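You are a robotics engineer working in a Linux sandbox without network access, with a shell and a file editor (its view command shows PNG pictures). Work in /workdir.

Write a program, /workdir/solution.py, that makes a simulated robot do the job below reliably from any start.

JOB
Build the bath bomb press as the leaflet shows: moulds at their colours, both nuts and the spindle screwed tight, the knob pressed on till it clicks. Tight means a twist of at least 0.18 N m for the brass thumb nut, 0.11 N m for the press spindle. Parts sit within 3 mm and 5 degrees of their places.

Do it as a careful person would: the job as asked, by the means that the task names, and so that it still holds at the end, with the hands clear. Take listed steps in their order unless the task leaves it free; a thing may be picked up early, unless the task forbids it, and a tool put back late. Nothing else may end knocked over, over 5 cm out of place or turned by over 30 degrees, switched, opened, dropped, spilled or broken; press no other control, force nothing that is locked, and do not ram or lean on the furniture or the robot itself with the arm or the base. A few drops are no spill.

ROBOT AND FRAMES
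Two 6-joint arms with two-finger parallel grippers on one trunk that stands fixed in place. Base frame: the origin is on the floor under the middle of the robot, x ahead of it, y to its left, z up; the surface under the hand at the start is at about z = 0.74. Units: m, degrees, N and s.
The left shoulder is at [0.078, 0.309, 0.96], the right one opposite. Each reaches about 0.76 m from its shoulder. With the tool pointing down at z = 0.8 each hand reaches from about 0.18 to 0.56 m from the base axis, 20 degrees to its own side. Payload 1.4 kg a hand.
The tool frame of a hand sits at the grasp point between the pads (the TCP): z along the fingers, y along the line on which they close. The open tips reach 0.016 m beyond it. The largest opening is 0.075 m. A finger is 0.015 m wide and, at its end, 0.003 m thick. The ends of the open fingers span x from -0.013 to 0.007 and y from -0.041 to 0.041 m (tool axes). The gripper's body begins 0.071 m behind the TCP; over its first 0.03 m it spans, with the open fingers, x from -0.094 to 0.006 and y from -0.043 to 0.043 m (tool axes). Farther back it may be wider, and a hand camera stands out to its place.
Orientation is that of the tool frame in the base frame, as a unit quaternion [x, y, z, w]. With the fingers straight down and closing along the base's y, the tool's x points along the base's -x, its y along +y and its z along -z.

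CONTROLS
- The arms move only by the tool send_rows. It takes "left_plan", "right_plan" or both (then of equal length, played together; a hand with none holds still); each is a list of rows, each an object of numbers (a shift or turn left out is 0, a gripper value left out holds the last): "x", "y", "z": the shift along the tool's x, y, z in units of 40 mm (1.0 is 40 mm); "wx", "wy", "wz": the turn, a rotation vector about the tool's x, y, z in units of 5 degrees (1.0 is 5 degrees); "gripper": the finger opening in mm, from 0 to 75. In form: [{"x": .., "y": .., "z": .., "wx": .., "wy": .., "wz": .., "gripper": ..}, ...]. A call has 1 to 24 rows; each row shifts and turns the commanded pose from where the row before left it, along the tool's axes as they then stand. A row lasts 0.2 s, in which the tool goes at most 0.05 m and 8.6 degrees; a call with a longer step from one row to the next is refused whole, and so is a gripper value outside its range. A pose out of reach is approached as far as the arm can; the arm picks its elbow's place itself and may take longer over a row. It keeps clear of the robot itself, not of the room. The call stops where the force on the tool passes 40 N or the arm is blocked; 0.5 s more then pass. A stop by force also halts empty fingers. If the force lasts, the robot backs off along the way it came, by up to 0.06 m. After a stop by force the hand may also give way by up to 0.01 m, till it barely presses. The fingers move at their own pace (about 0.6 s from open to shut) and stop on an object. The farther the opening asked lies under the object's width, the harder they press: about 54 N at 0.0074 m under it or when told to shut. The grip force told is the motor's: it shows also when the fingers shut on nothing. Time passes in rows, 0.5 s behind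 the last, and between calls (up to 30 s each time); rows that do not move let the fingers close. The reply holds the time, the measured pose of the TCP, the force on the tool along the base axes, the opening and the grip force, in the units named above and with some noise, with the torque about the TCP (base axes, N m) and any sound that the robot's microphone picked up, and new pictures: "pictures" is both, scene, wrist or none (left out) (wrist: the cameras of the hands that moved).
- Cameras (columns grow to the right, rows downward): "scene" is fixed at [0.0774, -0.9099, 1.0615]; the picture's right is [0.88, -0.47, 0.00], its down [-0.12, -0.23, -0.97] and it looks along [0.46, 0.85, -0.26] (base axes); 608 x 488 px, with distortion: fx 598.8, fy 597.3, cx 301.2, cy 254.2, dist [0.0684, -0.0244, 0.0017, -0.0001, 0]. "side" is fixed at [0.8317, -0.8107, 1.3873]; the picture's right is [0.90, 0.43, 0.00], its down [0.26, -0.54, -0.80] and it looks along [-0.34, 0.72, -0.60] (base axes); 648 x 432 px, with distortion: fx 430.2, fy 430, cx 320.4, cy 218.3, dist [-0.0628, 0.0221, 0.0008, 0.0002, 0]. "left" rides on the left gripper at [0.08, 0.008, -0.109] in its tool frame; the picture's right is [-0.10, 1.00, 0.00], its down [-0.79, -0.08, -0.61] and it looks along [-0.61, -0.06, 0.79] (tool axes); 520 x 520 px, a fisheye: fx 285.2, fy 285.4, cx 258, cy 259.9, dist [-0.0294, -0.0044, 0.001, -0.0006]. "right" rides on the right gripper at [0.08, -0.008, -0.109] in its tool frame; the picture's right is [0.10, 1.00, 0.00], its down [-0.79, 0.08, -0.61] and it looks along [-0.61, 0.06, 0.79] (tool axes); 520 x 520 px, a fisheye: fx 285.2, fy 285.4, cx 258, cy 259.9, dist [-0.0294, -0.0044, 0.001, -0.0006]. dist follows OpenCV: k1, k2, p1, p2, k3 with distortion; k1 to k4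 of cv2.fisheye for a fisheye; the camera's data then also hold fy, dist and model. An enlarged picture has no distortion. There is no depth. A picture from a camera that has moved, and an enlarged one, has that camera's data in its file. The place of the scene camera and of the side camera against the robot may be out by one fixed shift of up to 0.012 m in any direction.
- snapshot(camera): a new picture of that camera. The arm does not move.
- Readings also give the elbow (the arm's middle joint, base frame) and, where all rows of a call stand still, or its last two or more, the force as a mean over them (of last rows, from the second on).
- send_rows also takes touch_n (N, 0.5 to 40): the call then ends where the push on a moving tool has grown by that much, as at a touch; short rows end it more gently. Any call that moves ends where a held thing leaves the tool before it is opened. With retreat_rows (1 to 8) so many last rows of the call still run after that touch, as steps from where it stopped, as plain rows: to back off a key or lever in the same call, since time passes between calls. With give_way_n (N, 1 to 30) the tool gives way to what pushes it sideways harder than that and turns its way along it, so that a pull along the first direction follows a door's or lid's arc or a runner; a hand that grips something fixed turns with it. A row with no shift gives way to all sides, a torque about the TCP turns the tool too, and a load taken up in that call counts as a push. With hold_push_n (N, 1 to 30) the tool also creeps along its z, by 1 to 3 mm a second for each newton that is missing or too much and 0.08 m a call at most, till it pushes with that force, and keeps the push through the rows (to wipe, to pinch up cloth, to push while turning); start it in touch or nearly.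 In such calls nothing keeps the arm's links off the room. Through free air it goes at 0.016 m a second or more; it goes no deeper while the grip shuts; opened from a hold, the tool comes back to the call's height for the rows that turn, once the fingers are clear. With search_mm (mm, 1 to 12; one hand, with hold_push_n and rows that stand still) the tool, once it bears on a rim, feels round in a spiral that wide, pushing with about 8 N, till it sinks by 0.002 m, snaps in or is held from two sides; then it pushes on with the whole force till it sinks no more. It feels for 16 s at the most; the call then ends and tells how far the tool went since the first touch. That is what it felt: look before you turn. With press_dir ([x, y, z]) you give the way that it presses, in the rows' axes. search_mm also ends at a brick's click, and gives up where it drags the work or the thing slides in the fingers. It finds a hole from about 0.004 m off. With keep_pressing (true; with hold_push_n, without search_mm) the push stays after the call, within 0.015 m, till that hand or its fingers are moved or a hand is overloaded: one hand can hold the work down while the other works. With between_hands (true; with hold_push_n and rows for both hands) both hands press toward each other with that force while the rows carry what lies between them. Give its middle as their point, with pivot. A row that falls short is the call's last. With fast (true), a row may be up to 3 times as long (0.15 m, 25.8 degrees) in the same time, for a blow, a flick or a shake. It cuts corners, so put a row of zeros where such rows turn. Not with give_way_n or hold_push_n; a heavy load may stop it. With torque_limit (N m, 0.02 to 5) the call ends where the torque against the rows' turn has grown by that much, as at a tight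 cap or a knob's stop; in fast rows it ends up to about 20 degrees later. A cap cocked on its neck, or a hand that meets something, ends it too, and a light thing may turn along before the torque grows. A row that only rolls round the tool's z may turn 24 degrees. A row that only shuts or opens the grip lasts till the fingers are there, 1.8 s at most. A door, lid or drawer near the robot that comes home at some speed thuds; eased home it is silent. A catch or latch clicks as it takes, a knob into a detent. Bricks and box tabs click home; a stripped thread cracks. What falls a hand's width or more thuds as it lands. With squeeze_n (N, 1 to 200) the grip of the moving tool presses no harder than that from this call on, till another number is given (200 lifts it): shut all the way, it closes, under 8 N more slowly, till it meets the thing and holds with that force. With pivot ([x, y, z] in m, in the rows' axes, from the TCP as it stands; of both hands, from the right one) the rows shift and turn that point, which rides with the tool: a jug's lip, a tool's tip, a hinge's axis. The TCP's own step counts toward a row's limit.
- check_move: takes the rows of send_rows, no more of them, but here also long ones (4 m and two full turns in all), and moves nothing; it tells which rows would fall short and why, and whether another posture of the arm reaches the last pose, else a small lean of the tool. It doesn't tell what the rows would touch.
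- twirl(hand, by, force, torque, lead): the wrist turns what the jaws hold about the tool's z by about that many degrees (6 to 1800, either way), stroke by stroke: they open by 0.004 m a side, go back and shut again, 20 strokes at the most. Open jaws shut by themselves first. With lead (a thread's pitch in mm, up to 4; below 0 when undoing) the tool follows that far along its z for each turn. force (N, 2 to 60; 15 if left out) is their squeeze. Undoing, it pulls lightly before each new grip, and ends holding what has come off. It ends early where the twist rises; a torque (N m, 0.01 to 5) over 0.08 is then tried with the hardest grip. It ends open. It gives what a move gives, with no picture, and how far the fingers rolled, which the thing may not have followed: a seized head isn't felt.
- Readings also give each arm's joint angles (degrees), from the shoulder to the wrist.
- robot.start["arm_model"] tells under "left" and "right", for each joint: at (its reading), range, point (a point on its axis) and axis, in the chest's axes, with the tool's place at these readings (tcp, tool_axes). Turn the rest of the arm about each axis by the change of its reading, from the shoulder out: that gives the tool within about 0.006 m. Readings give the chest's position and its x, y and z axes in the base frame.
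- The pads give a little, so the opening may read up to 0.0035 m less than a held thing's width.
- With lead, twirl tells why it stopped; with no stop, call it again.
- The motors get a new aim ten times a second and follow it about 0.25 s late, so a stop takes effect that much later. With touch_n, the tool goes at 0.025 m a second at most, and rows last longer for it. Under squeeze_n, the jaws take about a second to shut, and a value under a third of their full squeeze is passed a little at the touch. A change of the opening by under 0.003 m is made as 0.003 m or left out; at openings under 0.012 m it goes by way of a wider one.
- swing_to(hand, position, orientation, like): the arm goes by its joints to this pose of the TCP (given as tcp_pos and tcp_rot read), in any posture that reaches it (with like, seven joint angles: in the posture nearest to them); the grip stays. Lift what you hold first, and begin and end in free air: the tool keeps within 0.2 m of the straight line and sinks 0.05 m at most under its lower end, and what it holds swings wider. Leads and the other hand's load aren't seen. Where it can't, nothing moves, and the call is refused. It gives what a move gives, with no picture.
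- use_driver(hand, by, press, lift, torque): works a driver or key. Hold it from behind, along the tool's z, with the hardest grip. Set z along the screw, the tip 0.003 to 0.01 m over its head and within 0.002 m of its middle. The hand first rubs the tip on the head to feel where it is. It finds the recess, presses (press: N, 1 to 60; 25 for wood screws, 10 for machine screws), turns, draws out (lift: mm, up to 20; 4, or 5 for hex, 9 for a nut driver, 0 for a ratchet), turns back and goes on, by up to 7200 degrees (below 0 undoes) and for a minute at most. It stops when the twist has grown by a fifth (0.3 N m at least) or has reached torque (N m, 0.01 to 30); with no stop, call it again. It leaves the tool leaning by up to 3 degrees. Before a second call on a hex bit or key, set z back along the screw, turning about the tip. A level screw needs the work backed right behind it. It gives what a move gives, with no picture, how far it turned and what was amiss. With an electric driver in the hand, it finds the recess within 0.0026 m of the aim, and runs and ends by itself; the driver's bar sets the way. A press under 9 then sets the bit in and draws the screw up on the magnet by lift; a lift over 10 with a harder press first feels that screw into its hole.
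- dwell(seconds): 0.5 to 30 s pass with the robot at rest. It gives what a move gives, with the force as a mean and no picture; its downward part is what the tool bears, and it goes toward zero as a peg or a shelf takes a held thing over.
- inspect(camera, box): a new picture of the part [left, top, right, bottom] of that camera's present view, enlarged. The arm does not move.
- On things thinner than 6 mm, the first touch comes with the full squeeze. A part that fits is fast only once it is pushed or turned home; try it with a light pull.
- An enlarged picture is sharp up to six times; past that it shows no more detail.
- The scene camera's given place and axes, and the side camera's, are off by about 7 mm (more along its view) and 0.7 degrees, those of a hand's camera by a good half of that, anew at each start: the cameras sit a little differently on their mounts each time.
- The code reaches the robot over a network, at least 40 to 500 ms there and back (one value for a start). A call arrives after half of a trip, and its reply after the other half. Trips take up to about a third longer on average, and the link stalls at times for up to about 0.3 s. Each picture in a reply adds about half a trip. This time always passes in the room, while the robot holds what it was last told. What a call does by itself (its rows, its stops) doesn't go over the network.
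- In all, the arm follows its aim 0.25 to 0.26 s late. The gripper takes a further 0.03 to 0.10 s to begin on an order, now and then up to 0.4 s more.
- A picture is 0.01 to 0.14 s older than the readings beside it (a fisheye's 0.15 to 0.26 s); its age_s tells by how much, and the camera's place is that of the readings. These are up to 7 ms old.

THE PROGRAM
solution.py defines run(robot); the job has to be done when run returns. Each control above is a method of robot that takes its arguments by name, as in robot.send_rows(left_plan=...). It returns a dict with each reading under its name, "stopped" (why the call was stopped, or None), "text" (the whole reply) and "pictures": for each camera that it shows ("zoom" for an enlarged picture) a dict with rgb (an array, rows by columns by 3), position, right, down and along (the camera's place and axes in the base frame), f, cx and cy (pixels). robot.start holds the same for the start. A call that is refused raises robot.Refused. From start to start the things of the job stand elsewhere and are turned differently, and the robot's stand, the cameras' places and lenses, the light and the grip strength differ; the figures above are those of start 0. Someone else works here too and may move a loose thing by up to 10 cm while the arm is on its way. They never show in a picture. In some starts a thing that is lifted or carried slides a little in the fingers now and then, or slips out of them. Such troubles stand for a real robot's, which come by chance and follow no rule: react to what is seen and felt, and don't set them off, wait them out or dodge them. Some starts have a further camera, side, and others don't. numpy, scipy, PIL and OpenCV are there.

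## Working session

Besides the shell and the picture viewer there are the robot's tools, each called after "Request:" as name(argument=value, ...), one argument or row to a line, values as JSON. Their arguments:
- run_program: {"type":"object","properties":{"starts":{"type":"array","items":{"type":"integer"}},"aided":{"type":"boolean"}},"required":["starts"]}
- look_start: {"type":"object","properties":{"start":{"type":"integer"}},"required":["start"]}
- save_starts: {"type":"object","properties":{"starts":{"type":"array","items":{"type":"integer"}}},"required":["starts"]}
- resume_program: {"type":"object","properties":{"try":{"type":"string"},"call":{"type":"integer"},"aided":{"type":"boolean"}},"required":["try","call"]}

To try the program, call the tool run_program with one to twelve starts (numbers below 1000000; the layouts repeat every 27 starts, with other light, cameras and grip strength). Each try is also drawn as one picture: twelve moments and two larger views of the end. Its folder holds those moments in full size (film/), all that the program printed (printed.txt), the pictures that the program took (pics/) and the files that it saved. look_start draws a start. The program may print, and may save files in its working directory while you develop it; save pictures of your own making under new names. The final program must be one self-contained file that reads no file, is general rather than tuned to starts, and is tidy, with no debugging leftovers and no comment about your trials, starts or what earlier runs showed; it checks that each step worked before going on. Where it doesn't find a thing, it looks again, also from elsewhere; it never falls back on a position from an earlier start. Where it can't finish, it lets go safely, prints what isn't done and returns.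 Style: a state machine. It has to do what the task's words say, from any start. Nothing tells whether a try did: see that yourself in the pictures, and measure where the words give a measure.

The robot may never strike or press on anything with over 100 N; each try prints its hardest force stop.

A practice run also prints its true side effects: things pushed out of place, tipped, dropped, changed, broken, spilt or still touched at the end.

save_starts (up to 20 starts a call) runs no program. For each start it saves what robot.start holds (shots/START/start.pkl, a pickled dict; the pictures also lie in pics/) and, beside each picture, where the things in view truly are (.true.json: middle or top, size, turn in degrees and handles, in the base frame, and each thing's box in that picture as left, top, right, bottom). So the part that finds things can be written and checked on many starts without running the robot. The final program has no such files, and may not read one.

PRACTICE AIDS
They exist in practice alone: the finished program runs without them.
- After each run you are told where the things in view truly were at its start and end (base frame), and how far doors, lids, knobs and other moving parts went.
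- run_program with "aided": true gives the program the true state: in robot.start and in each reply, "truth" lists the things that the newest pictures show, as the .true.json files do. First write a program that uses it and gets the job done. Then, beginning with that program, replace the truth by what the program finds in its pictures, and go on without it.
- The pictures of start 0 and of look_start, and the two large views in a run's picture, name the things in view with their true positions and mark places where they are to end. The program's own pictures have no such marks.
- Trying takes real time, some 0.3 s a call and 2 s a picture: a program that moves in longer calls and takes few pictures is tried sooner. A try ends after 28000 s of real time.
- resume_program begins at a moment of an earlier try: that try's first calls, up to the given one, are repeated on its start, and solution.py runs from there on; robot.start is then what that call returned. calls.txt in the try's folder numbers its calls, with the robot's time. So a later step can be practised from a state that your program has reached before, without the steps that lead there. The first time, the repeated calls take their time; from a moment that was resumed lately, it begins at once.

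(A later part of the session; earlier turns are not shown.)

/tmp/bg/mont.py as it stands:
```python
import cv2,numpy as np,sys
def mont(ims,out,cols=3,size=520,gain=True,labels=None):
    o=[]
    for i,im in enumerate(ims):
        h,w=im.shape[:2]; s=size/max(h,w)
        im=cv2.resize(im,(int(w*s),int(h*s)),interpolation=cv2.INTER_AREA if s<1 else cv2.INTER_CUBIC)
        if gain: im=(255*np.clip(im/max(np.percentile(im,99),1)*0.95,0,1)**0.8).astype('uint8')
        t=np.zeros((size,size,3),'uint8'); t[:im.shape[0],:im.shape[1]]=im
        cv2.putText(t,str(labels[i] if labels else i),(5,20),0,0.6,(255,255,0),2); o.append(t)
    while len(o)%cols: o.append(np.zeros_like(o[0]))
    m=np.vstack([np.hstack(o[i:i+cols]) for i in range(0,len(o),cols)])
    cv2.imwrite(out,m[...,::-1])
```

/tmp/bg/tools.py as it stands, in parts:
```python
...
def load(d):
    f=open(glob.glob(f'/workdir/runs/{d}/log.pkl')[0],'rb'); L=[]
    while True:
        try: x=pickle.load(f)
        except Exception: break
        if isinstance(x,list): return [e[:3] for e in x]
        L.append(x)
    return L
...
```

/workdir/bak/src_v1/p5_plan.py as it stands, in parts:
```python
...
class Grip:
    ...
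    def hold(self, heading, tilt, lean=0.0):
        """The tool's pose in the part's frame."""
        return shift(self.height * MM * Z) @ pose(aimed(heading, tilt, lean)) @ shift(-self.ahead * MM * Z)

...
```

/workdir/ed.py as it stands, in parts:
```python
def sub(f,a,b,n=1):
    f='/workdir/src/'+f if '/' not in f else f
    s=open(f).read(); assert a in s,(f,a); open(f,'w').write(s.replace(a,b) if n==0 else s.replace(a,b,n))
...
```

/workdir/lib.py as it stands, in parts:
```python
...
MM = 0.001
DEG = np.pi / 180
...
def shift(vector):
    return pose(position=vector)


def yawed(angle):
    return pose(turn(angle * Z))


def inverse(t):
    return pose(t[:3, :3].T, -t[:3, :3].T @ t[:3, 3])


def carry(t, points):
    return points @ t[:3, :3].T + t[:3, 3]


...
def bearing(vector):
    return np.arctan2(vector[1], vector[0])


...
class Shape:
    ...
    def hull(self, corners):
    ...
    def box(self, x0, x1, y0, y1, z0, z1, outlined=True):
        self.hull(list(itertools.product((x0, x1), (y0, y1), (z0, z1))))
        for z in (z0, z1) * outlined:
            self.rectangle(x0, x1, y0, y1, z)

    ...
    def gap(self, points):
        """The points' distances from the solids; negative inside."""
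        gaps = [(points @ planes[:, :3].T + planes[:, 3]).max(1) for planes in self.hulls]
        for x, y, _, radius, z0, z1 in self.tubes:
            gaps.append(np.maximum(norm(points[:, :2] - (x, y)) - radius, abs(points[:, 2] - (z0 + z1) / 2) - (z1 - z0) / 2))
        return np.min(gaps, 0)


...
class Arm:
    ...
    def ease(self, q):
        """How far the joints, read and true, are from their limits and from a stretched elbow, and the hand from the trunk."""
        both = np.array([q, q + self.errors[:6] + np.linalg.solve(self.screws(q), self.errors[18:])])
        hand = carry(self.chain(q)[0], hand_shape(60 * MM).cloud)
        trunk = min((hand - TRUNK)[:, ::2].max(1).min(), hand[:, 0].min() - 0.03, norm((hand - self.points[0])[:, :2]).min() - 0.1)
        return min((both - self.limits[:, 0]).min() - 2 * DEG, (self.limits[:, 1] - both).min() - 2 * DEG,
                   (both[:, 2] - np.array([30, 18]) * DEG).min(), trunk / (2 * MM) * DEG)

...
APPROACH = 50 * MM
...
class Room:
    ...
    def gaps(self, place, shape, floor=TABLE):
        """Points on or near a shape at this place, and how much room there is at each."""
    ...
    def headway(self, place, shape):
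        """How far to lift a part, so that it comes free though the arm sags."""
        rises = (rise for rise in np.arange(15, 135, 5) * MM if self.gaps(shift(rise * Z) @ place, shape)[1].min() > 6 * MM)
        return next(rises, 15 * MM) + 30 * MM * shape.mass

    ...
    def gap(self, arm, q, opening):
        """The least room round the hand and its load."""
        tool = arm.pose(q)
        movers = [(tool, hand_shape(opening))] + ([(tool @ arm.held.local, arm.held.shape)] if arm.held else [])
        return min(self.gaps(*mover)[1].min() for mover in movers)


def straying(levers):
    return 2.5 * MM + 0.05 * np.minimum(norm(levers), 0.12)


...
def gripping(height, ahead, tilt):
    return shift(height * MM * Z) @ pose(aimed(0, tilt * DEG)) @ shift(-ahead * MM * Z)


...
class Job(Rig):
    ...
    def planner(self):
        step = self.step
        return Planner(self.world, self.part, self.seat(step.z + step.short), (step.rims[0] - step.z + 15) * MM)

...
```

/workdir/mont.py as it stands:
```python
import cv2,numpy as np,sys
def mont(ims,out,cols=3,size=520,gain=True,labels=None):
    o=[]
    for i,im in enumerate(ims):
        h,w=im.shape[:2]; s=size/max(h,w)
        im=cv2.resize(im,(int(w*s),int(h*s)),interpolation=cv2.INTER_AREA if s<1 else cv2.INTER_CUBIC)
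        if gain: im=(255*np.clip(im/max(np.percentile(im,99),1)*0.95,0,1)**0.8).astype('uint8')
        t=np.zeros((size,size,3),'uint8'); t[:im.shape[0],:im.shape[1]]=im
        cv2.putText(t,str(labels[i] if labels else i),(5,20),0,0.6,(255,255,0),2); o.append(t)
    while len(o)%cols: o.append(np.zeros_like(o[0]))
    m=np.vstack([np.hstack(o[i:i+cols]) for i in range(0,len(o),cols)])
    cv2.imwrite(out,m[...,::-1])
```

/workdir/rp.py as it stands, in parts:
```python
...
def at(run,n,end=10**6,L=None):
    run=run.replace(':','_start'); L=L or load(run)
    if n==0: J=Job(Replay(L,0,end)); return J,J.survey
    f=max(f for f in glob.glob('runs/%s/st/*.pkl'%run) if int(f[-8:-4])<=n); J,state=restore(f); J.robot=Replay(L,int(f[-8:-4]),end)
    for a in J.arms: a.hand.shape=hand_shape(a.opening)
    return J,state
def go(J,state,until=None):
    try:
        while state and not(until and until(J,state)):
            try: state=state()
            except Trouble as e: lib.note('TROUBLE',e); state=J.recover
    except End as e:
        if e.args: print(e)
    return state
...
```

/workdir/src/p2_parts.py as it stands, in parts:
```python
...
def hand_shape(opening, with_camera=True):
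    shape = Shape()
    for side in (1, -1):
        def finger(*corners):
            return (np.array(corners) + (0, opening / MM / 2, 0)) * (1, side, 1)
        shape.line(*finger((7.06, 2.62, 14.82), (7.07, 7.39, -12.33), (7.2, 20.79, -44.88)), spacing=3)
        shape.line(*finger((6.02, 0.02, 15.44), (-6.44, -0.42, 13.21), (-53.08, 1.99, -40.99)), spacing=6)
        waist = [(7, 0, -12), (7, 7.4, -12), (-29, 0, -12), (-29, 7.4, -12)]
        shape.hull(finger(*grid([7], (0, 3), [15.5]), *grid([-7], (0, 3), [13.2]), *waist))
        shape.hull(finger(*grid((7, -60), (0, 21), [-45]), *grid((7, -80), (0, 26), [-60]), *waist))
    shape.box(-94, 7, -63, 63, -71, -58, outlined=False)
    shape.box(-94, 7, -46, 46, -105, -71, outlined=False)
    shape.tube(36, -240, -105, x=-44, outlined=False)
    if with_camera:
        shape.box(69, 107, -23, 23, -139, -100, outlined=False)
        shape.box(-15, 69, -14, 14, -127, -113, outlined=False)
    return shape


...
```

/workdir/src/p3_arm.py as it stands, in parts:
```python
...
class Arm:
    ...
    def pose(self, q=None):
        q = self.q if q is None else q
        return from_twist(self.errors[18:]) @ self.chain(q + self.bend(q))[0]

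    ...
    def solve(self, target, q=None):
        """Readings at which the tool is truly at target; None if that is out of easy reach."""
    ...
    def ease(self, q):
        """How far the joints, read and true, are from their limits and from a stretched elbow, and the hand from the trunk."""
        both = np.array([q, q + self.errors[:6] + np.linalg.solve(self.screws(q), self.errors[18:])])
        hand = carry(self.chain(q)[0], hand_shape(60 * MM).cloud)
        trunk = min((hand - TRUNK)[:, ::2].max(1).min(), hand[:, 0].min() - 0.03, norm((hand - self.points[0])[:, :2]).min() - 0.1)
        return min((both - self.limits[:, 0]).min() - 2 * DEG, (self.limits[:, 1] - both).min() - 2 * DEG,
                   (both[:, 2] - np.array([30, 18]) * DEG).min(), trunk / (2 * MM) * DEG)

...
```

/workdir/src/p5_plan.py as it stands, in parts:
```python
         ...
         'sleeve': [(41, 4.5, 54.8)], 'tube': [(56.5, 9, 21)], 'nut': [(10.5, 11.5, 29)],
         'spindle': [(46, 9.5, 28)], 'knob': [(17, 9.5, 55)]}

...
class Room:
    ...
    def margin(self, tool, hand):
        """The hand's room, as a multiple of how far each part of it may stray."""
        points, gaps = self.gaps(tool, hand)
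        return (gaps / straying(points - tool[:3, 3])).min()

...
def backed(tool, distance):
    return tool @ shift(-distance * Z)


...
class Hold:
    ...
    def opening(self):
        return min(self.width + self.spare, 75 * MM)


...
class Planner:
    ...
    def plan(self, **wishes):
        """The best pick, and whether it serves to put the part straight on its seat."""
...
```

View /workdir/v/a.png

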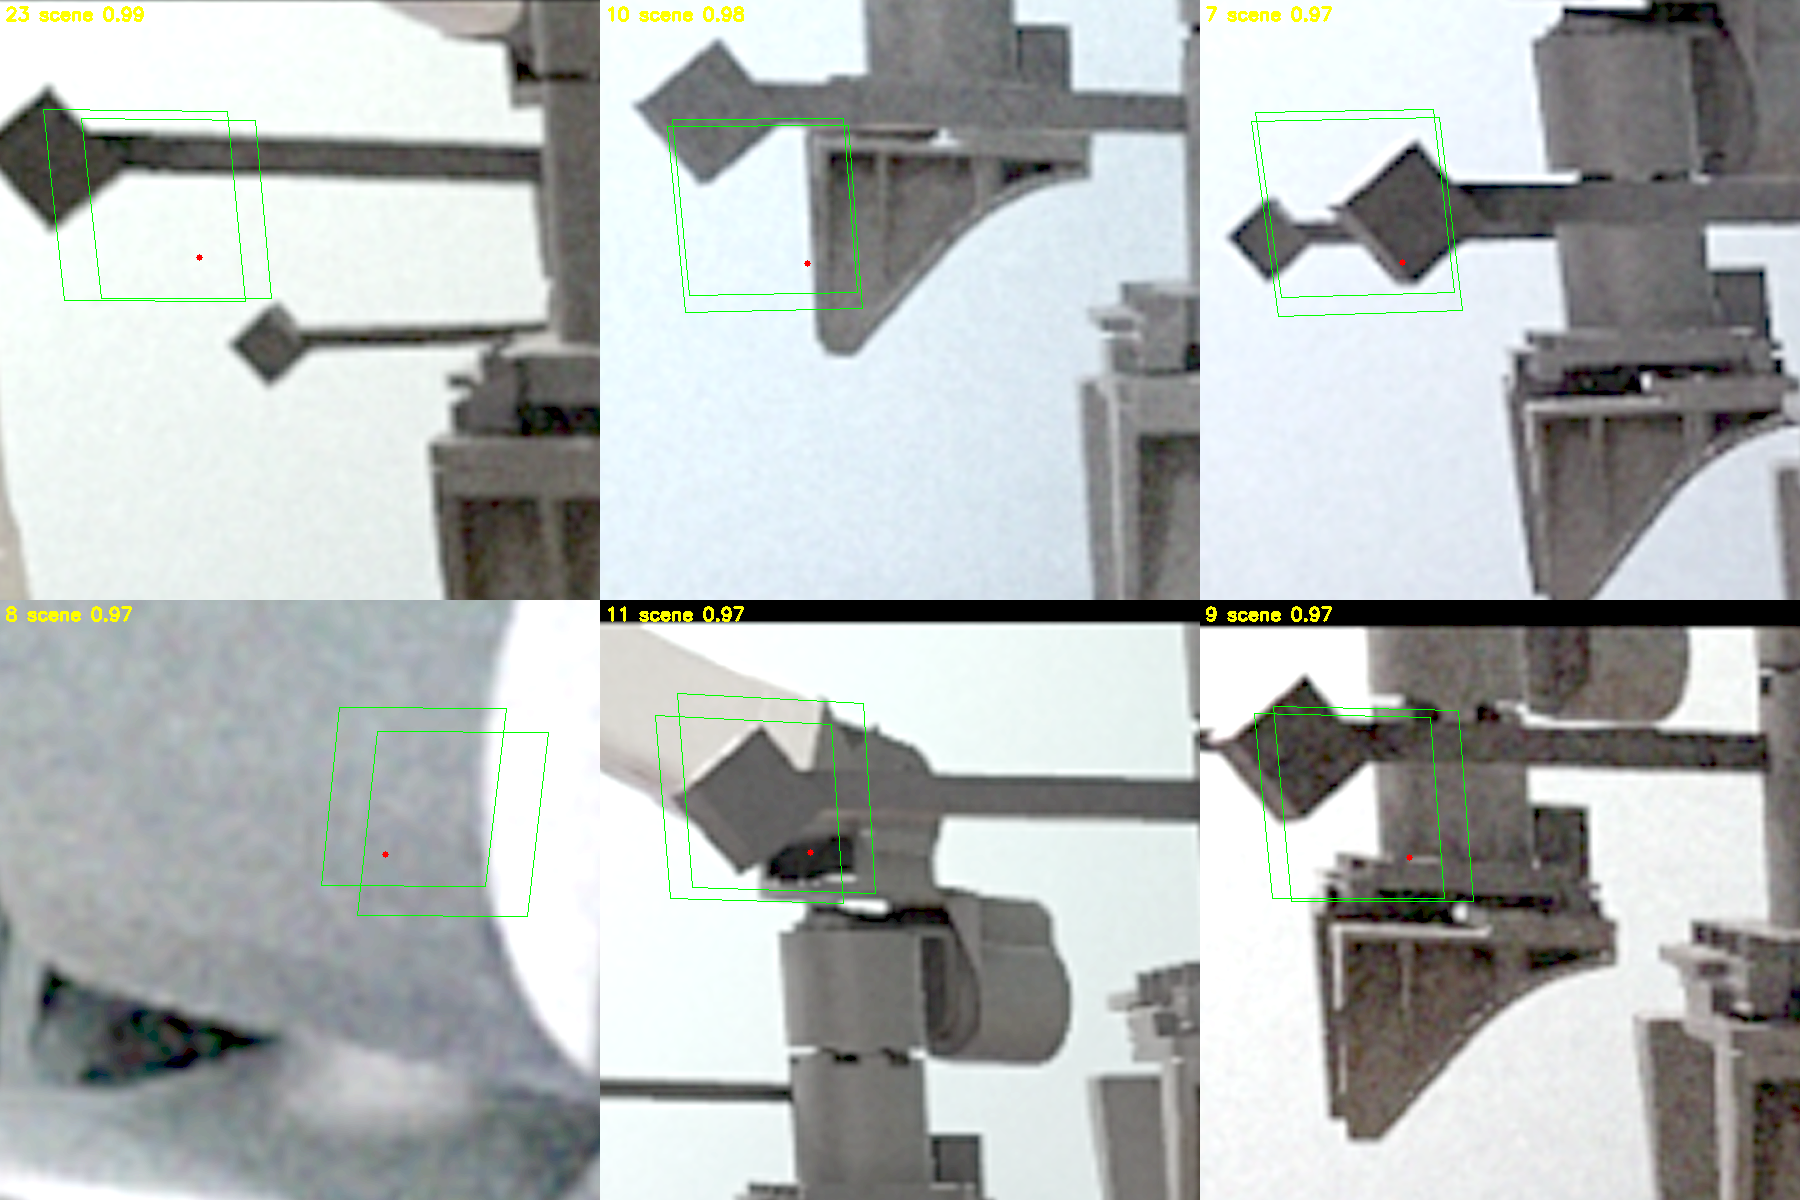

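```bash
cd /workdir; cat src/p2_shape.py src/p2_view.py; cat ed.py; cat build.sh
```

```text
# ---------------------------------------------------------------- shapes

class Shape:
    """A thing's edges, coloured spots and solids in its own frame, given in millimetres.

    Of a smooth thing only the contour shows; its upper edges run anticlockwise, its lower ones clockwise.
    A deck is the height at which other things may come to lie on it. A long thing looks much the same
    when it is shifted along its length by slide; span is how far from its middle the posts pass through it.
    A fit counts as a sighting if its merit is over sure.
    """

    def __init__(self, mass=0.0, round=False, reversible=False, smooth=False, deck=None, slide=0, sure=0.5):
        self.mass, self.round, self.reversible, self.smooth, self.deck = mass, round, reversible, smooth, deck
        self.slide, self.sure = np.diag(spread((0, slide, 0), 0) ** 2), sure
        self.span = 0.0
        self.edges = np.zeros((0, 6))
        self.spots = np.zeros((0, 3))
        self.colours = np.zeros(0, int)
        self.sides, self.tubes, self.hulls = [], [], []
        self.cloud = np.zeros((0, 3))

    def line(self, *corners, spacing=8):
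        for a, b in itertools.pairwise(np.array(corners, float)):
            count = max(2, int(norm(b - a) / spacing + 0.5))
            points = a + (b - a) * ((np.arange(count) + 0.8) / (count + 0.6))[:, None]
            self.edges = np.vstack([self.edges, np.hstack([points * MM, np.tile(unit(b - a), (count, 1))])])

    def rectangle(self, x0, x1, y0, y1, z, spacing=8):
        self.line((x0, y0, z), (x1, y0, z), (x1, y1, z), (x0, y1, z), (x0, y0, z), spacing=spacing)

    def ring(self, radius, z, x=0, y=0):
        points = circle(radius, z, x, y, int(12 + radius))
        along = unit(np.roll(points, -1, 0) - np.roll(points, 1, 0))
        self.edges = np.vstack([self.edges, np.hstack([points * MM, along])])

    def rings(self, *circles):
        for radius, z in circles:
            self.ring(radius, z)

    def band(self, colour, *circles):
        self.paint(colour, np.vstack([circle(radius, z) for radius, z in circles]))

    def paint(self, colour, points):
        self.spots = np.vstack([self.spots, np.array(points) * MM])
        self.colours = np.append(self.colours, [COLOURS.index(colour)] * len(points))

    def hull(self, corners):
        hull = ConvexHull(np.array(corners, float) * MM)
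        self.hulls.append(np.unique(hull.equations.round(6), axis=0))
        for face, others in enumerate(hull.neighbors):
            for k, other in enumerate(others):
                if other > face and hull.equations[face, :3] @ hull.equations[other, :3] < 0.98:
                    a, b = hull.points[np.delete(hull.simplices[face], k)]
                    self.cloud = np.vstack([self.cloud, np.linspace(a, b, 2 + int(norm(b - a) / (12 * MM)))])

    def box(self, x0, x1, y0, y1, z0, z1, outlined=True):
        self.hull(list(itertools.product((x0, x1), (y0, y1), (z0, z1))))
        for z in (z0, z1) * outlined:
            self.rectangle(x0, x1, y0, y1, z)

    def tube(self, radius, z0, z1, x=0, y=0, bore=0, outlined=True):
        self.tubes.append(np.array([x, y, bore, radius, z0, z1]) * MM)
        rings = [circle(radius, z, x, y, 6 + int(radius / 3)) for z in np.linspace(z0, z1, 2 + int((z1 - z0) / 15))]
        self.cloud = np.vstack([self.cloud, np.vstack(rings) * MM])
        if outlined:
            self.sides.append(self.tubes[-1])

    @cached_property
    def middle(self):
        return (self.cloud.min(0) + self.cloud.max(0)) / 2

    @cached_property
    def centre(self):
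        """The centre of mass."""
        if not self.round:
            return self.middle
        _, _, bore, radius, z0, z1 = np.transpose(self.tubes)
        return np.average((z0 + z1) / 2, weights=(radius ** 2 - bore ** 2) * (z1 - z0)) * Z

    @cached_property
    def radius(self):
        return norm(self.cloud - self.middle).max()

    def outline(self, eye):
        """Points on the edges, with the edges' directions, and on the flanks as seen from eye."""
        rays = eye - self.edges[:, :3]
        found = [self.edges[np.cross(self.edges[:, 3:], rays)[:, 2] * rays[:, 2] > 0] if self.smooth else self.edges]
        for x, y, _, radius, z0, z1 in self.sides:
            count = 2 + int((z1 - z0) / (7 * MM))
            heights = z0 + (z1 - z0) * (np.arange(count) + 0.8) / (count + 0.6)
            half = np.arccos(min(radius / norm(eye[:2] - (x, y)), 1))
            for angle in bearing(eye[:2] - (x, y)) + np.array([-half, half]):
                found.append([[x + radius * np.cos(angle), y + radius * np.sin(angle), z, 0, 0, 1] for z in heights])
        return np.vstack(found)

    def hides(self, points, eye, grow):
        """Which points the solids, grown by so much, hide from eye."""
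        rays, hidden = eye - points + 1e-9, np.zeros(len(points), bool)
        for planes in self.hulls:
            slope = rays @ planes[:, :3].T
            cut = (grow - planes[:, 3] - points @ planes[:, :3].T) / slope
            hidden |= np.where(slope > 0, cut, 1).min(1, initial=1) > np.where(slope < 0, cut, 0).max(1, initial=0)
        flat = np.square(rays[:, :2]).sum(1)
        for x, y, bore, radius, z0, z1 in self.tubes:
            ends = np.sort((np.array([z0 - grow, z1 + grow]) - points[:, 2:]) / rays[:, 2:])
            out = points[:, :2] - (x, y)
            nearest = -(out * rays[:, :2]).sum(1) / flat
            passing = np.square(out).sum(1) - nearest ** 2 * flat
            outer, inner = (np.sqrt(np.maximum(r * r - passing, 0) / flat) for r in (radius + grow, max(bore - grow, 0)))
            enter = np.maximum(np.maximum(ends[:, 0], 0), nearest - outer)
            leave = np.minimum(np.minimum(ends[:, 1], 1), nearest + outer)
            hidden |= (leave > enter) & ((enter < nearest - inner) | (leave > nearest + inner))
        return hidden

    def gap(self, points):
        """The points' distances from the solids; negative inside."""
        gaps = [(points @ planes[:, :3].T + planes[:, 3]).max(1) for planes in self.hulls]
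        for x, y, _, radius, z0, z1 in self.tubes:
            gaps.append(np.maximum(norm(points[:, :2] - (x, y)) - radius, abs(points[:, 2] - (z0 + z1) / 2) - (z1 - z0) / 2))
        return np.min(gaps, 0)


def circle(radius, z, x=0, y=0, count=12):
    angles = (np.arange(count) + 0.5) * 2 * np.pi / count
    return np.column_stack([x + radius * np.cos(angles), y + radius * np.sin(angles), np.full(count, z)])


def grid(*axes):
    return np.array(list(itertools.product(*axes)), float)


# ---------------------------------------------------------------- pictures

GAMMA = 2.2
# Against the grey gripper: log red/green, log blue/green, their spreads, least and most log brightness.
PALETTE = {'pink': (0.61, 0.24, 0.12, 0.05, -9, 9), 'yellow': (0.17, -1.45, 0.06, 0.35, -9, 9),
           'teal': (-1.15, 0.02, 0.3, 0.06, -9, 9), 'red': (0.88, 0.04, 0.18, 0.09, -9, 9),
           'brass': (0.19, -1.0, 0.07, 0.22, -9, 9), 'blue': (-0.33, 0.19, 0.08, 0.05, -9, 9),
           'white': (0.0, -0.02, 0.04, 0.05, 0.55, 9), 'cream': (0.01, -0.1, 0.03, 0.03, 0.4, 9),
           'black': (-0.03, 0.02, 0.07, 0.09, -9, 0.7), 'steel': (-0.03, 0.0, 0.06, 0.04, 0.2, 9),
           'mirror': (0.03, -0.11, 0.06, 0.1, 0.1, 1.1)}
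COLOURS = list(PALETTE)


class View:
    """A hand camera's picture with its lens; focus is the place that it was taken to search."""

    def __init__(self, picture):
        self.rgb, self.focus = picture['rgb'], None
        self.size = np.array(self.rgb.shape[1::-1])
        self.focal = np.array([picture['f'], picture['fy']])
        self.centre = np.array([picture['cx'], picture['cy']])
        self.bends = [*picture['dist'][::-1], 1]
        self.light = cv2.GaussianBlur((self.rgb.astype('float32') + 6) ** GAMMA, (0, 0), 0.7)
        self.charts = {}

    def project(self, points):
        out = norm(points[..., :2]) + 1e-9
        angle = np.arctan2(out, points[..., 2])
        bent = angle * np.polyval(self.bends, np.minimum(angle ** 2, 2))
        return points[..., :2] * (bent / out)[..., None] * self.focal + self.centre

    def inside(self, pixels, margin=4):
        framed = ((pixels > margin) & (pixels < self.size - 1 - margin)).all(-1)
        return framed & (norm(pixels - self.centre) < self.focal[0] - margin)

    def sample(self, image, pixels):
        flat = pixels.astype('float32').reshape(len(pixels), -1, 2)
        found = cv2.remap(image, flat[..., 0], flat[..., 1], cv2.INTER_LINEAR, borderMode=cv2.BORDER_REPLICATE)
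        return found.reshape(pixels.shape[:-1] + (-1,))

    def trace(self, placed, edges):
        """Pixels and normals of edge points, and how a twist of the thing moves them along the normals."""
        points = edges[:, :3]
        pixels = self.project(carry(placed, points))
        moves = np.array([self.project(carry(placed, points + 1e-5 * axis)) - pixels for axis in np.eye(3)]) / 1e-5
        normals = unit(np.einsum('anb,na->nb', moves, edges[:, 3:]))[:, ::-1] * (-1, 1)
        slope = np.einsum('anb,nb->na', moves, normals)
        return pixels, normals, np.hstack([slope, np.cross(points, slope)])

    def nearest_edges(self, pixels, normals, reach):
        """How far along each normal the picture has an edge, and how strong that is."""
        steps = np.arange(-reach - 1.5, reach + 1.51, 0.5)
        beside = np.array([-1.5, 0, 1.5])[:, None] * (normals[:, None, None, ::-1] * (-1, 1))
        profile = self.sample(self.light, pixels[:, None, None] + steps[:, None, None] * normals[:, None, None] + beside).mean(2)
        rise = norm((profile[:, 4:] - profile[:, :-4]) * profile.mean(1, keepdims=True) ** (0.5 / GAMMA - 1)) / (4 * GAMMA)
        steps, middle = steps[3:-3], rise[:, 1:-1]
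        peaks = (middle >= rise[:, :-2]) & (middle > rise[:, 2:]) & (middle > 0.25 * middle.max(1, keepdims=True))
        merit = peaks * np.sqrt(middle) * np.exp(-0.5 * (steps / (0.7 * reach + 0.5)) ** 2)
        best = merit.argmax(1)
        before, top, after = (rise[np.arange(len(best)), best + k] for k in range(3))
        offsets = steps[best] + np.clip(0.25 * (before - after) / np.minimum(before - 2 * top + after, -1e-6), -0.5, 0.5)
        return offsets, top * peaks.any(1)

    def chart(self, blur):
        """Eight maps of edges by direction, then one map for each colour."""
        if blur not in self.charts:
            if not self.charts:
                self.charts[0] = np.concatenate([edge_maps(self.light), colour_maps(self.light)])
            self.charts[blur] = np.array([cv2.GaussianBlur(layer, (0, 0), blur) for layer in self.charts[0]])
            self.charts[blur][:8] *= np.sqrt(max(blur, 1))
        return self.charts[blur]

    def rate(self, placed, moves, edges, spots, colours, blur, free=None):
        """How well the picture shows a thing after each of these twists; only edges where free is set count."""
        normals = self.trace(placed, edges)[1]
        layers = np.concatenate([np.round(np.arctan2(normals[:, 1], normals[:, 0]) * 8 / np.pi).astype(int) % 8, 8 + colours])
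        points, chart, rates = np.vstack([edges[:, :3], spots]).astype('float32'), self.chart(blur), []
        for batch in np.array_split(moves, 1 + len(moves) // 1000):
            turned = placed[:3, :3] @ Rotation.from_rotvec(batch[:, 3:]).as_matrix()
            pixels = self.project(points @ turned.transpose(0, 2, 1) + carry(placed, batch[:, None, :3]))
            pixels = np.clip(pixels + 0.5, 0, self.size - 1).astype(int)
            found = chart[layers, pixels[..., 1], pixels[..., 0]]
            if free is not None:
                found[:, :len(edges)] *= free[pixels[..., 1], pixels[..., 0]][:, :len(edges)]
            rates.append(found[:, :len(edges)].mean(1) * (0.2 + coloured(found[:, len(edges):], colours)))
        return np.concatenate(rates)


def coloured(matches, colours):
    """How well a thing's spots have their colours; half of a mirror shows what lies round it."""
    share = 0.5 if COLOURS.index('mirror') in colours else 1
    return np.minimum(matches.mean(-1) / share, 1) if len(colours) else 0.8


def edge_maps(light):
    level = light ** (0.5 / GAMMA)
    across, down = cv2.Sobel(level, cv2.CV_32F, 1, 0) / 8, cv2.Sobel(level, cv2.CV_32F, 0, 1) / 8
    rises = np.array([norm(across * np.cos(a) + down * np.sin(a)) for a in np.arange(8) * np.pi / 8], 'float32')
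    rises = np.maximum(rises - np.roll(rises, 4, 0), 0)
    return rises / (rises + 0.4)


def colour_maps(light):
    logs = np.log(light) / GAMMA
    logs -= np.median(logs[395:500:3, 200:330:3], axis=(0, 1))
    red, blue, level = logs[..., 0] - logs[..., 1], logs[..., 2] - logs[..., 1], logs.mean(2)
    return np.array([np.clip(0.5 + 3 * np.minimum(level - least, most - level), 0, 1)
                     / (1 + ((((red - r) / dr) ** 2 + ((blue - b) / db) ** 2) / 7) ** 2)
                     for r, b, dr, db, least, most in PALETTE.values()])
def sub(f,a,b,n=1):
    f='/workdir/src/'+f if '/' not in f else f
    s=open(f).read(); assert a in s,(f,a); open(f,'w').write(s.replace(a,b) if n==0 else s.replace(a,b,n))
def cut(f,a,b,new):
    f='/workdir/src/'+f if '/' not in f else f
    s=open(f).read(); i=s.index(a); j=s.index(b,i) if b else len(s); open(f,'w').write(s[:i]+new+s[j:])
#!/bin/bash
# usage: build.sh [STOP_AT] [RESUME]
cd /workdir; cat src/p0_head.py src/p1_geo.py src/p2_view.py src/p2_shape.py src/p2_parts.py src/p3_arm.py src/p4_world.py src/p[5-9]*.py src/dev.py > lib.py
echo "STOP_AT, RESUME = '$1', '$2'" >> lib.py
```

```bash
cd /workdir; cat > e1.py <<'E'
from ed import *
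sub('p2_parts.py',"""        shape.box(69, 107, -23, 23, -139, -100, outlined=False)
        shape.box(-15, 69, -14, 14, -127, -113, outlined=False)""","""        shape.hull([(x, y, z) for x, z in ((105, -122), (90, -103), (71, -118), (86, -137)) for y in (-21, 21)])
        shape.box(-15, 80, -14, 14, -126, -114, outlined=False)""")
E
./py e1.py; ./build.sh; ./py t57.py 028:100:662 | head -14; cat t52.py t53.py t54.py; ls /tmp/scan_*
```

```text
[('knob', array([ 469., -505.,  742.])), ('cream tray', array([ 510., -447.,  740.]))]
0.04 57 12 -40 15 50 [-15.  89.  19.  25. 102. -10.] [  90.  -21. -103.] 0.3
-0.16 46 12.5 -35 15 55 [-16.  84.  31.  12. 101. -11.] [ 100.  -21. -116.] -1.3
-0.17 57 12 -35 0 54 [-19.  78.  43.   7.  89.  -1.] [  90.  -21. -103.] -1.4
-0.2 57 12 -40 0 49 [-19.  87.  21.  25.  89.  -1.] [  84.  -21. -108.] -1.7
-0.25 49 12.5 -35 0 54 [-19.  82.  36.  11.  89.  -1.] [  82.  -19. -116.] -2.1
-0.25 46 12.5 -35 0 54 [-19.  83.  32.  12.  89.  -1.] [  84.  -19. -119.] -2.1
-0.25 46 9.5 -35 0 54 [-19.  85.  28.  14.  89.  -1.] [  84.  -19. -122.] -2.1
-0.29 57 12 -35 30 59 [-12.  82.  41.   3. 112. -22.] [  90.  -21. -103.] -2.4
-0.31 57 12 -35 15 55 [-16.  79.  43.   6. 101. -11.] [  90.  -21. -103.] -2.6
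-0.31 49 12.5 -35 15 55 [-16.  83.  35.  10. 101. -11.] [  95.  -21. -109.] -2.7
-0.39 57 12 -40 345 50 [-23.  90.  16.  26.  77.   8.] [  76.  -21. -124.] -3.3
-0.5 46 9.5 -35 345 55 [-22.  87.  27.  14.  78.   9.] [  7. -23.  15.] -1.9
-0.5 46 9.5 -35 15 55 [-16.  87.  27.  14. 101. -11.] [ 7. 23. 15.] -1.9
# collect scans (world + views) for the search tests
from rp import *
import sys
out=[]; lib.shown=lambda *a:None; lib.note=lambda *a:None; Arm.strain=lambda s:-1
for arg in sys.argv[1:]:
    run,a,b=arg.rsplit(':',2); name=run.replace(':','_start'); L=load(name)
    cps=sorted(int(f[-8:-4]) for f in glob.glob('runs/%s/st/*.pkl'%name))
    ns=[l.split(None,2) for l in open('runs/%s/notes.txt'%name)]
    ends=sorted({int(l[0]) for l in ns if len(l)>2 and l[2].startswith('  unsure'.strip()) and int(a)<int(l[0])<=int(b)})
    for e in ends:
        c=max(c for c in cps if c<e); J,_=at(run,c,L=L); views=[]; last=None
        if any(l[0].isdigit() and int(l[0])==c and 'lost' in l[2] for l in ns if len(l)>2) and J.part in J.world.things: J.lose(J.part)
        for i in range(c+1,e+1):
            n,k,r=L[i]
            for arm in J.arms:
                if arm.side+'_tcp_pos' in r: arm.read(r)
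            if n=='snapshot':
                arm=J.left if k['camera']=='left' else J.right; v=View(r['pictures'][arm.side]); J.world.absorb(v,arm,{}); v.charts={}; views.append(v)
        views=views[-2:]
        for v in views: v.light=None; v.eye=v.arm.pose(v.q)@v.arm.camera.local
        J.robot=None; pickle.dump(dump((J,views)),open('/tmp/scan_%s_%d.pkl'%(name[9:],e),'wb')); print(e,c,J.missing(),flush=True)
from rp import *
import sys,time
def scan(f):
    J,views=undump(pickle.load(open('/tmp/scan_%s.pkl'%f,'rb')))
    for a in J.arms: a.hand.shape=hand_shape(a.opening)
    for v in views:
        v.light=cv2.GaussianBlur((v.rgb.astype('float32') + 6) ** GAMMA, (0, 0), 0.7); v.screens=[(p,hand_shape(a.opening,a is not v.arm)) for (p,_),a in zip(v.screens,J.arms)]
    return J,views
def feats(W,shape,place,views):
    o=[]
    for v in views:
        placed=inverse(v.eye)@place; sc=v.screens+W.screens(v.eye); full=len(visible(v,shape,placed,[])[0])
        fit=fit_shape(v,shape,placed,np.diag(spread(1.5,0.5)**2),sc)
        if not fit: o.append('none'); continue
        e,s,c=visible(v,shape,fit.placed,sc)
        if len(e)<5: o.append('none'); continue
        o.append('n%d/%d sh%.2f co%.2f su%.0f rate %.2f %.2f'%(len(fit.pixels),full,fit.share,fit.colour,fit.surprise,*[v.rate(fit.placed,np.zeros((1,6)),e,s[:0],c[:0],1,fr)[0] for fr in(None,W.unexplained(v))]))
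    return ' | '.join(o)
def draw(W,shape,place,views):
    ims=[]
    for v in views:
        T=inverse(v.eye)@place; c=v.project(carry(T,shape.middle)); M=np.array([[3,0,150-3*c[0]],[0,3,150-3*c[1]]]); im=cv2.warpAffine(v.rgb,M,(300,300),flags=cv2.INTER_CUBIC)
        for u in v.project(carry(T,visible(v,shape,T,v.screens+W.screens(v.eye))[0][:,:3])): cv2.circle(im,tuple(int(x) for x in (u-c)*3+150),1,(0,255,0),-1)
        ims.append(im)
    return ims
if __name__=='__main__':
    lib.note=lambda *a:None; ims=[]
    for f in sys.argv[1:]:
        J,views=scan(f); W=J.world; name=J.missing()[0]; W.refuted=[]; t0=time.time()
        c=np.mean([v.eye[:3,3] for v in views],0)
        for v in views: v.focus=FOCUS.get(f) if 'FOCUS' in globals() else None
        ns=[l for l in open(glob.glob('runs/02[3-9]_start%s/notes.txt'%f.split('_')[0])[0]) if l.split()[0]==f.split('_')[1] and ' found ' in l]
        if not ns: continue
        import re; a,b=[np.array(x.split(),float) for x in re.findall(r'\[(.*?)\]',ns[0])]; b=unit(b); ax=np.cross(Z,b)+1e-9
        place=pose(turn(unit(ax)*np.arccos(b[2])),a*MM)
        print(f,ns[0].split()[4],a.round(),feats(W,SHAPES[name],place,views)); ims+=draw(W,SHAPES[name],place,views)
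    from mont import mont; mont(ims,'/workdir/v/a.png',6,300,gain=False)
from t53 import *
ims=[]
for f in sys.argv[1:]:
    J,views=scan(f); W=J.world; name=J.missing()[0]; W.refuted=[]; t0=time.time(); out=[]; lib.note=lambda *a: out.append(a)
    # focus: where the two views' free rays meet the table
    c=np.mean([ (lambda e,r: e+r*(0.759-e[2])/r[2])(v.eye[:3,3],v.eye[:3,:3]@unit(np.array([0,-0.5,1]))) for v in views],0)
    for v in views: v.focus=c
    n=len(W.things); W.find([name],views,J.guesses(name),upset=True)
    print(f,c.round(2),'%.0fs'%(time.time()-t0),*[x for a in out for x in a],flush=True)
    if len(W.things)>n: b=W.things.pop(); ims+=draw(W,b.shape,b.pose(),views)
from mont import mont; mont(ims,'/workdir/v/a.png',6,300,gain=False)
/tmp/scan_55_629.pkl
/tmp/scan_55_749.pkl
/tmp/scan_55_754.pkl
/tmp/scan_55_758.pkl
/tmp/scan_55_762.pkl
/tmp/scan_55_766.pkl
/tmp/scan_55_772.pkl
/tmp/scan_55_776.pkl
/tmp/scan_55_780.pkl
/tmp/scan_55_785.pkl
/tmp/scan_55_795.pkl
/tmp/scan_55_801.pkl
/tmp/scan_55_812.pkl
/tmp/scan_55_816.pkl
/tmp/scan_55_821.pkl
/tmp/scan_55_833.pkl
/tmp/scan_55_843.pkl
/tmp/scan_55_847.pkl
/tmp/scan_55_852.pkl
/tmp/scan_55_863.pkl
/tmp/scan_55_869.pkl
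/tmp/scan_55_878.pkl
/tmp/scan_55_882.pkl
/tmp/scan_55_886.pkl
/tmp/scan_55_891.pkl
/tmp/scan_55_896.pkl
/tmp/scan_55_900.pkl
/tmp/scan_55_904.pkl
/tmp/scan_55_908.pkl
/tmp/scan_55_913.pkl
/tmp/scan_55_915.pkl
```

```bash
cd /workdir; grep -h "stopped:" runs/0[12]*/notes.txt | cut -c10-150 | sed 's/[0-9.]\+/N/g' | sort | uniq -c | sort -rn | head; grep "stopped:.*reach" runs/0*/notes.txt | cut -c1-200 | tail -20; cat > t59.py <<'E'
from tools import *
import os
for d in sorted(glob.glob('runs/0*')):
    if not os.path.exists(d+'/calls.txt') or not os.path.exists(d+'/log.pkl') or os.path.getsize(d+'/log.pkl')>2e8 and d<'runs/028': continue
    L=load(d[5:]); E=[(min(r[s+'_joint angles'][3] for s in('left','right')),i,[k for k in r if 'reach' in k],r.get('stopped')) for i,(n,k,r) in enumerate(L) if 'left_joint angles' in r]
    if E: print(d,min(E)[:2],[e for e in E if e[2]][:3],flush=True)
E
timeout 300 ./py t59.py
```

```text
     13    stopped: stopped in row N (right hand): the torque grew by the amount asked; the commanded pose is now the measured one
     12    stopped: right hand out of reach, approached as far as the arm can
      9    stopped: stopped in row N (left hand): the torque grew by the amount asked; the commanded pose is now the measured one
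      7    stopped: stopped in row N (right hand): the held thing left the tool; the commanded pose is now the measured one
      7    stopped: stopped in row N (right hand): the force on the tool passed its limit at N N (the readings are from after the stop); the command
      1    stopped: stopped in row N (right hand): the force on the tool changed by as much as was asked; the commanded pose now lies on the row's li
      1    stopped: stopped in row N (left hand): the held thing left the tool; the commanded pose is now the measured one
      1    stopped: stopped in row N (left hand): the arm was blocked (hand on something outside); the commanded pose is now the measured one
      1    stopped: left hand out of reach, approached as far as the arm can
runs/022_start27/notes.txt: 448  807   stopped: right hand out of reach, approached as far as the arm can
runs/022_start27/notes.txt: 449  808   stopped: right hand out of reach, approached as far as the arm can
runs/022_start27/notes.txt: 450  809   stopped: right hand out of reach, approached as far as the arm can
runs/022_start27/notes.txt: 451  810   stopped: right hand out of reach, approached as far as the arm can
runs/022_start27/notes.txt: 452  811   stopped: right hand out of reach, approached as far as the arm can
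runs/022_start27/notes.txt: 453  812   stopped: right hand out of reach, approached as far as the arm can
runs/022_start27/notes.txt: 454  813   stopped: right hand out of reach, approached as far as the arm can
runs/022_start27/notes.txt: 455  814   stopped: right hand out of reach, approached as far as the arm can
runs/022_start27/notes.txt: 456  816   stopped: right hand out of reach, approached as far as the arm can
runs/022_start27/notes.txt: 457  817   stopped: right hand out of reach, approached as far as the arm can
runs/022_start27/notes.txt: 458  818   stopped: right hand out of reach, approached as far as the arm can
runs/022_start27/notes.txt: 459  819   stopped: right hand out of reach, approached as far as the arm can
runs/022_start28/notes.txt: 364  684   stopped: left hand out of reach, approached as far as the arm can
runs/004_start0 (78.2, 11) []
runs/005_start0 (28.1, 85) []
runs/005_start13 (27.2, 84) []
runs/006_start0 (88.6, 0) []
runs/006_start1 (93.1, 1) []
runs/006_start2 (92.5, 0) []
runs/006_start3 (88.3, 0) []
runs/006_start4 (89.8, 0) []
runs/007_start0 (46.2, 34) []
runs/008_start0 (38.1, 4) []
runs/009_start27 (54.3, 6) []
runs/009_start28 (54.4, 8) []
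runs/009_start29 (54.2, 6) []
runs/009_start32 (54.0, 8) []
runs/009_start33 (54.8, 6) []
runs/009_start36 (54.2, 5) []
runs/009_start41 (54.1, 8) []
runs/009_start43 (54.6, 6) []
runs/009_start46 (54.5, 7) []
runs/009_start49 (53.7, 6) []
runs/009_start51 (54.3, 7) []
runs/009_start52 (54.0, 8) []
runs/010_start16 (34.5, 16) []
runs/010_start2 (40.4, 7) []
runs/010_start5 (44.7, 123) []
runs/010_start6 (51.2, 19) []
runs/011_start16 (89.9, 0) []
runs/011_start5 (96.7, 16) []
runs/012_start0 (34.0, 177) []
runs/012_start16 (43.5, 7) []
runs/012_start5 (40.1, 162) []
runs/012_start6 (53.0, 16) []
runs/013_start0 (96.1, 0) []
runs/014_start0 (96.1, 0) []
runs/015_start0 (50.2, 22) []
runs/016_start0 (50.2, 1) []
runs/017_start0 (47.5, 21) []
runs/018_start0 (52.0, 0) []
runs/019_start0 (53.9, 1) []
runs/020_start27 (33.6, 170) [(98.5, 172, ['left hand out of reach, approached as far as the arm can'], None), (98.5, 174, ['left hand out of reach, approached as far as the arm can'], None), (98.5, 175, ['left hand out of reach, approached as far as the arm can'], None)]
runs/020_start29 (34.2, 390) [(99.4, 203, ['left hand out of reach, approached as far as the arm can'], None), (39.1, 211, ['left hand out of reach, approached as far as the arm can'], None), (34.7, 467, ['right hand out of reach, approached as far as the arm can'], None)]
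runs/020_start51 (43.9, 213) [(105.4, 135, ['left hand out of reach, approached as far as the arm can'], None), (105.4, 149, ['left hand out of reach, approached as far as the arm can'], None), (105.4, 155, ['left hand out of reach, approached as far as the arm can'], None)]
runs/022_start27 (39.4, 344) [(68.8, 448, ['right hand out of reach, approached as far as the arm can'], None), (68.8, 449, ['right hand out of reach, approached as far as the arm can'], None), (68.8, 450, ['right hand out of reach, approached as far as the arm can'], None)]
runs/022_start28 (35.4, 486) [(64.0, 364, ['left hand out of reach, approached as far as the arm can'], None)]
runs/022_start29 (31.1, 429) []
runs/023_start68 (33.3, 404) []
runs/024_start68 (37.2, 33) []
runs/025_start41 (36.7, 32) []
runs/025_start56 (40.3, 44) []
runs/026_start41 (37.3, 107) []
runs/027_start41 (61.0, 7) []
runs/028_start100 (26.5, 697) []
runs/028_start82 (37.7, 650) []
runs/028_start83 (35.3, 20) []
runs/028_start95 (39.2, 135) []
```

```bash
cd /workdir; cat > e1.py <<'E'
from ed import *
sub('p5_plan.py',"'spindle': [(46, 9.5, 28)]","'spindle': [(46, 9.5, 28), (49, 9.5, 28)]")
sub('p3_arm.py',"""                   (both[:, 2] - np.array([30, 18]) * DEG).min(), trunk / (2 * MM) * DEG)""","""                   ((both[:, 2] - np.array([22, 18]) * DEG) * (0.6, 1)).min(), trunk / (2 * MM) * DEG)""")
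E
./py e1.py; ./build.sh; cat > t60.py <<'E'
from rp import *
import sys,time
for a in sys.argv[1:]:
    run,n=a.rsplit(':',1); J,state=at(run,int(n)); lib.note=lambda *a:None
    state=go(J,state,lambda J,s:s.__name__=="plan"); t0=time.time()
    P=J.planner(); place=J.part.pose()
    try: pick,direct=P.plan()
    except Trouble as e: print(a,e); continue
    tool=place@pick.flip@pick.spin@pick.hold.tool
    print(a,(place[:3,3]/MM).round(),direct,pick.arm.side,round(pick.worth,2),pick.hold.cost,(pick.hold.tool[:3,3]/MM).round(1),pick.hold.tool[:3,2],tool[:3,2],(pick.arm.solve(tool)/DEG).round(),[round(P.room.margin(t,hand_shape(pick.hold.opening())),2) for t in (tool,backed(tool,0.025),backed(tool,0.05),shift(0.02*Z)@tool)],round(time.time()-t0))
E
./py t60.py 028:100:662 028:100:668 028:100:673 028:100:678
```

```text
028:100:662 the spindle is out of reach
028:100:668 the spindle is out of reach
028:100:673 the spindle is out of reach
028:100:678 [ 753. -537.  751.] True right -0.35 0.25 [ 4.   0.  54.6] [-0.42  0.   -0.91] [ 0.82 -0.15 -0.55] [-22.  78.  45.   3.  80.  10.] [np.float64(-0.1), np.float64(0.36), np.float64(0.82), np.float64(0.12)] 3
```

```bash
cd /workdir; (./py t52.py 028:82:18:50 028:82:630:650 > /tmp/a.out 2>&1 &) ; ./py t52.py 028:100:18:40 028:100:664:740; cat /tmp/a.out
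```

```text
24 18 ['spindle']
28 18 ['spindle']
33 18 ['spindle']
35 18 ['spindle']
668 665 ['spindle']
673 671 ['spindle']
678 676 ['spindle']
683 681 ['spindle']
690 686 ['spindle']
695 693 ['spindle']
700 698 ['spindle']
704 698 ['spindle']
708 698 ['spindle']
713 698 ['spindle']
715 698 ['spindle']
721 718 []
726 721 ['spindle']
728 721 ['spindle']
25 18 ['spindle']
31 18 ['spindle']
36 18 ['spindle']
41 18 ['spindle']
45 18 ['spindle']
636 631 ['spindle']
639 636 []
645 639 ['spindle']
648 639 ['spindle']
```

```bash
cd /workdir; cat > t57.py <<'E'
from rp import *
import sys
run,n=sys.argv[1].rsplit(':',1); J,state=at(run,int(n)); lib.note=lambda *a:None
state=go(J,state,lambda J,s:s.__name__=="plan")
P=J.planner(); place=J.part.pose(); rise=P.room.headway(place,P.shape)
arm=J.right; shape=P.shape
print(place.round(3),rise,[(t.name,(t.pose()[:3,3]/MM).round(),bearing(t.pose()[:,0])/DEG) for t in J.world.things if t.name in('cream tray','knob')])
res=[]
for height,ahead,width in (46,9.5,28),(46,12.5,28),(49,12.5,28),(56,11,8),(57,12,8):
  for tilt in np.arange(-50,-20,2.5):
    tool0=gripping(height,ahead,tilt); h=hand_shape((width+3)*MM)
    if min(shape.gap(carry(tool0, h.cloud)).min(), h.gap(carry(inverse(tool0), shape.cloud)).min()) <= 0: continue
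    for k in np.arange(-45,46,7.5):
        tool=place@yawed(bearing(place[2])+k*DEG)@tool0
        hand=hand_shape((width+12)*MM); q=None; w=[]; ms=[]
        for each in (tool,backed(tool,APPROACH),shift(rise*Z)@tool):
            q=arm.solve(each,q)
            if q is None: break
            w.append((arm.ease(q)/DEG-3)/4); ms.append(P.room.margin(each,hand))
        else:
            pts,g=P.room.gaps(tool,hand); m=g/straying(pts-tool[:3,3]); j=m.argmin()
            res.append((min(w+ms),height,ahead,tilt,k,round(np.degrees(np.arccos(-tool[2,2]))),np.round(w,2),np.round(ms,2),(carry(inverse(tool),pts[j])/MM).round(),(pts[j]/MM).round(),(g[j]/MM).round(1)))
for r in sorted(res,key=lambda r:-r[0])[:24]: print(round(r[0],2),*r[1:])
E
./py t57.py 028:100:662
```

```text
[[-0.02 -0.32 -0.95  0.76]
 [ 0.01 -0.95  0.32 -0.54]
 [-1.    0.    0.03  0.75]
 [ 0.    0.    0.    1.  ]] 0.018 [('knob', array([ 469., -505.,  742.]), np.float64(-1.7650950391997595)), ('cream tray', array([ 510., -447.,  740.]), np.float64(-2.2896723013672977))]
-0.18 57 12 -35.0 0.0 54 [2.45 6.2  2.51] [-0.17  0.94 -0.18] [  90.  -21. -103.] [ 563. -497.  749.] -1.4
-0.18 57 12 -37.5 7.5 51 [1.25 5.44 1.3 ] [-0.18  1.3  -0.18] [  90.  -21. -103.] [ 563. -497.  758.] -1.5
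-0.19 57 12 -37.5 0.0 51 [1.27 5.46 1.31] [-0.19  0.94 -0.19] [  71.  -21. -118.] [ 563. -497.  780.] -1.6
-0.2 57 12 -32.5 0.0 56 [3.33 6.84 3.41] [-0.2   0.95 -0.19] [ 100.  -21. -116.] [ 548. -492.  741.] -1.7
-0.25 57 12 -32.5 -7.5 56 [3.3  6.81 3.39] [-0.25  0.93 -0.16] [  71.  -21. -118.] [ 561. -498.  764.] -2.1
-0.25 49 12.5 -32.5 -7.5 56 [2.4  6.29 2.5 ] [-0.23  0.52 -0.25] [  76.  -21. -124.] [ 561. -498.  763.] -1.9
-0.26 49 12.5 -32.5 0.0 56 [2.44 6.31 2.53] [-0.25  0.94 -0.26] [  76.  -19. -120.] [ 565. -496.  764.] -2.1
-0.28 57 12 -35.0 7.5 54 [2.43 6.18 2.5 ] [-0.27  1.16 -0.28] [  90.  -21. -103.] [ 563. -498.  752.] -2.3
-0.29 57 12 -35.0 30.0 59 [2.05 5.88 2.22] [-0.29  0.64 -0.29] [  90.  -21. -103.] [ 563. -499.  761.] -2.4
-0.3 57 12 -32.5 7.5 56 [3.31 6.83 3.4 ] [-0.23  0.97 -0.3 ] [  84.  -21. -108.] [ 563. -498.  754.] -2.0
-0.31 57 12 -35.0 22.5 57 [2.24 6.02 2.36] [-0.31  1.04 -0.31] [  90.  -21. -103.] [ 563. -499.  758.] -2.6
-0.31 57 12 -35.0 15.0 55 [2.36 6.12 2.45] [-0.31  1.36 -0.31] [  90.  -21. -103.] [ 563. -499.  755.] -2.6
-0.35 49 12.5 -32.5 7.5 56 [2.42 6.3  2.52] [-0.31  0.94 -0.35] [  86.  -18. -113.] [ 565. -496.  754.] -2.7
-0.37 57 12 -35.0 -7.5 54 [2.41 6.17 2.48] [-0.37  0.76 -0.27] [  71.  -21. -118.] [ 562. -499.  770.] -3.2
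-0.46 49 12.5 -32.5 -15.0 57 [2.31 6.22 2.43] [-0.46  0.22 -0.31] [ 105.  -21. -122.] [ 549. -487.  736.] -3.9
-0.46 49 12.5 -32.5 15.0 57 [2.35 6.24 2.47] [-0.46  0.57 -0.39] [ 105.   21. -122.] [ 559. -457.  736.] -3.9
-0.47 57 12 -32.5 -15.0 57 [3.22 6.74 3.32] [-0.47  0.84 -0.34] [ 105.  -21. -122.] [ 542. -485.  736.] -4.0
-0.47 57 12 -32.5 15.0 57 [3.25 6.77 3.36] [-0.47  0.83 -0.33] [ 105.   21. -122.] [ 552. -455.  736.] -4.0
-0.51 57 12 -35.0 -15.0 55 [2.32 6.09 2.41] [-0.51  0.76 -0.32] [  71.  -21. -118.] [ 561. -500.  767.] -4.3
-0.55 57 12 -35.0 -22.5 57 [2.17 5.98 2.29] [-0.55  0.83 -0.34] [  71.  -21. -118.] [ 560. -502.  764.] -4.7
-0.7 57 12 -32.5 -22.5 59 [3.09 6.64 3.23] [-0.7   0.57 -0.38] [ 105.  -21. -122.] [ 543. -482.  734.] -5.9
-0.7 57 12 -32.5 22.5 59 [3.14 6.68 3.28] [-0.7   0.67 -0.39] [ 105.   21. -122.] [ 551. -457.  734.] -5.9
-0.76 49 12.5 -30.0 0.0 59 [3.27 6.91 3.38] [-0.76  0.67 -0.26] [ 105.   21. -122.] [ 562. -453.  734.] -6.5
-0.77 57 12 -30.0 0.0 59 [4.04 7.4  4.14] [-0.77  0.9  -0.18] [ 105.   21. -122.] [ 555. -450.  733.] -6.5
```

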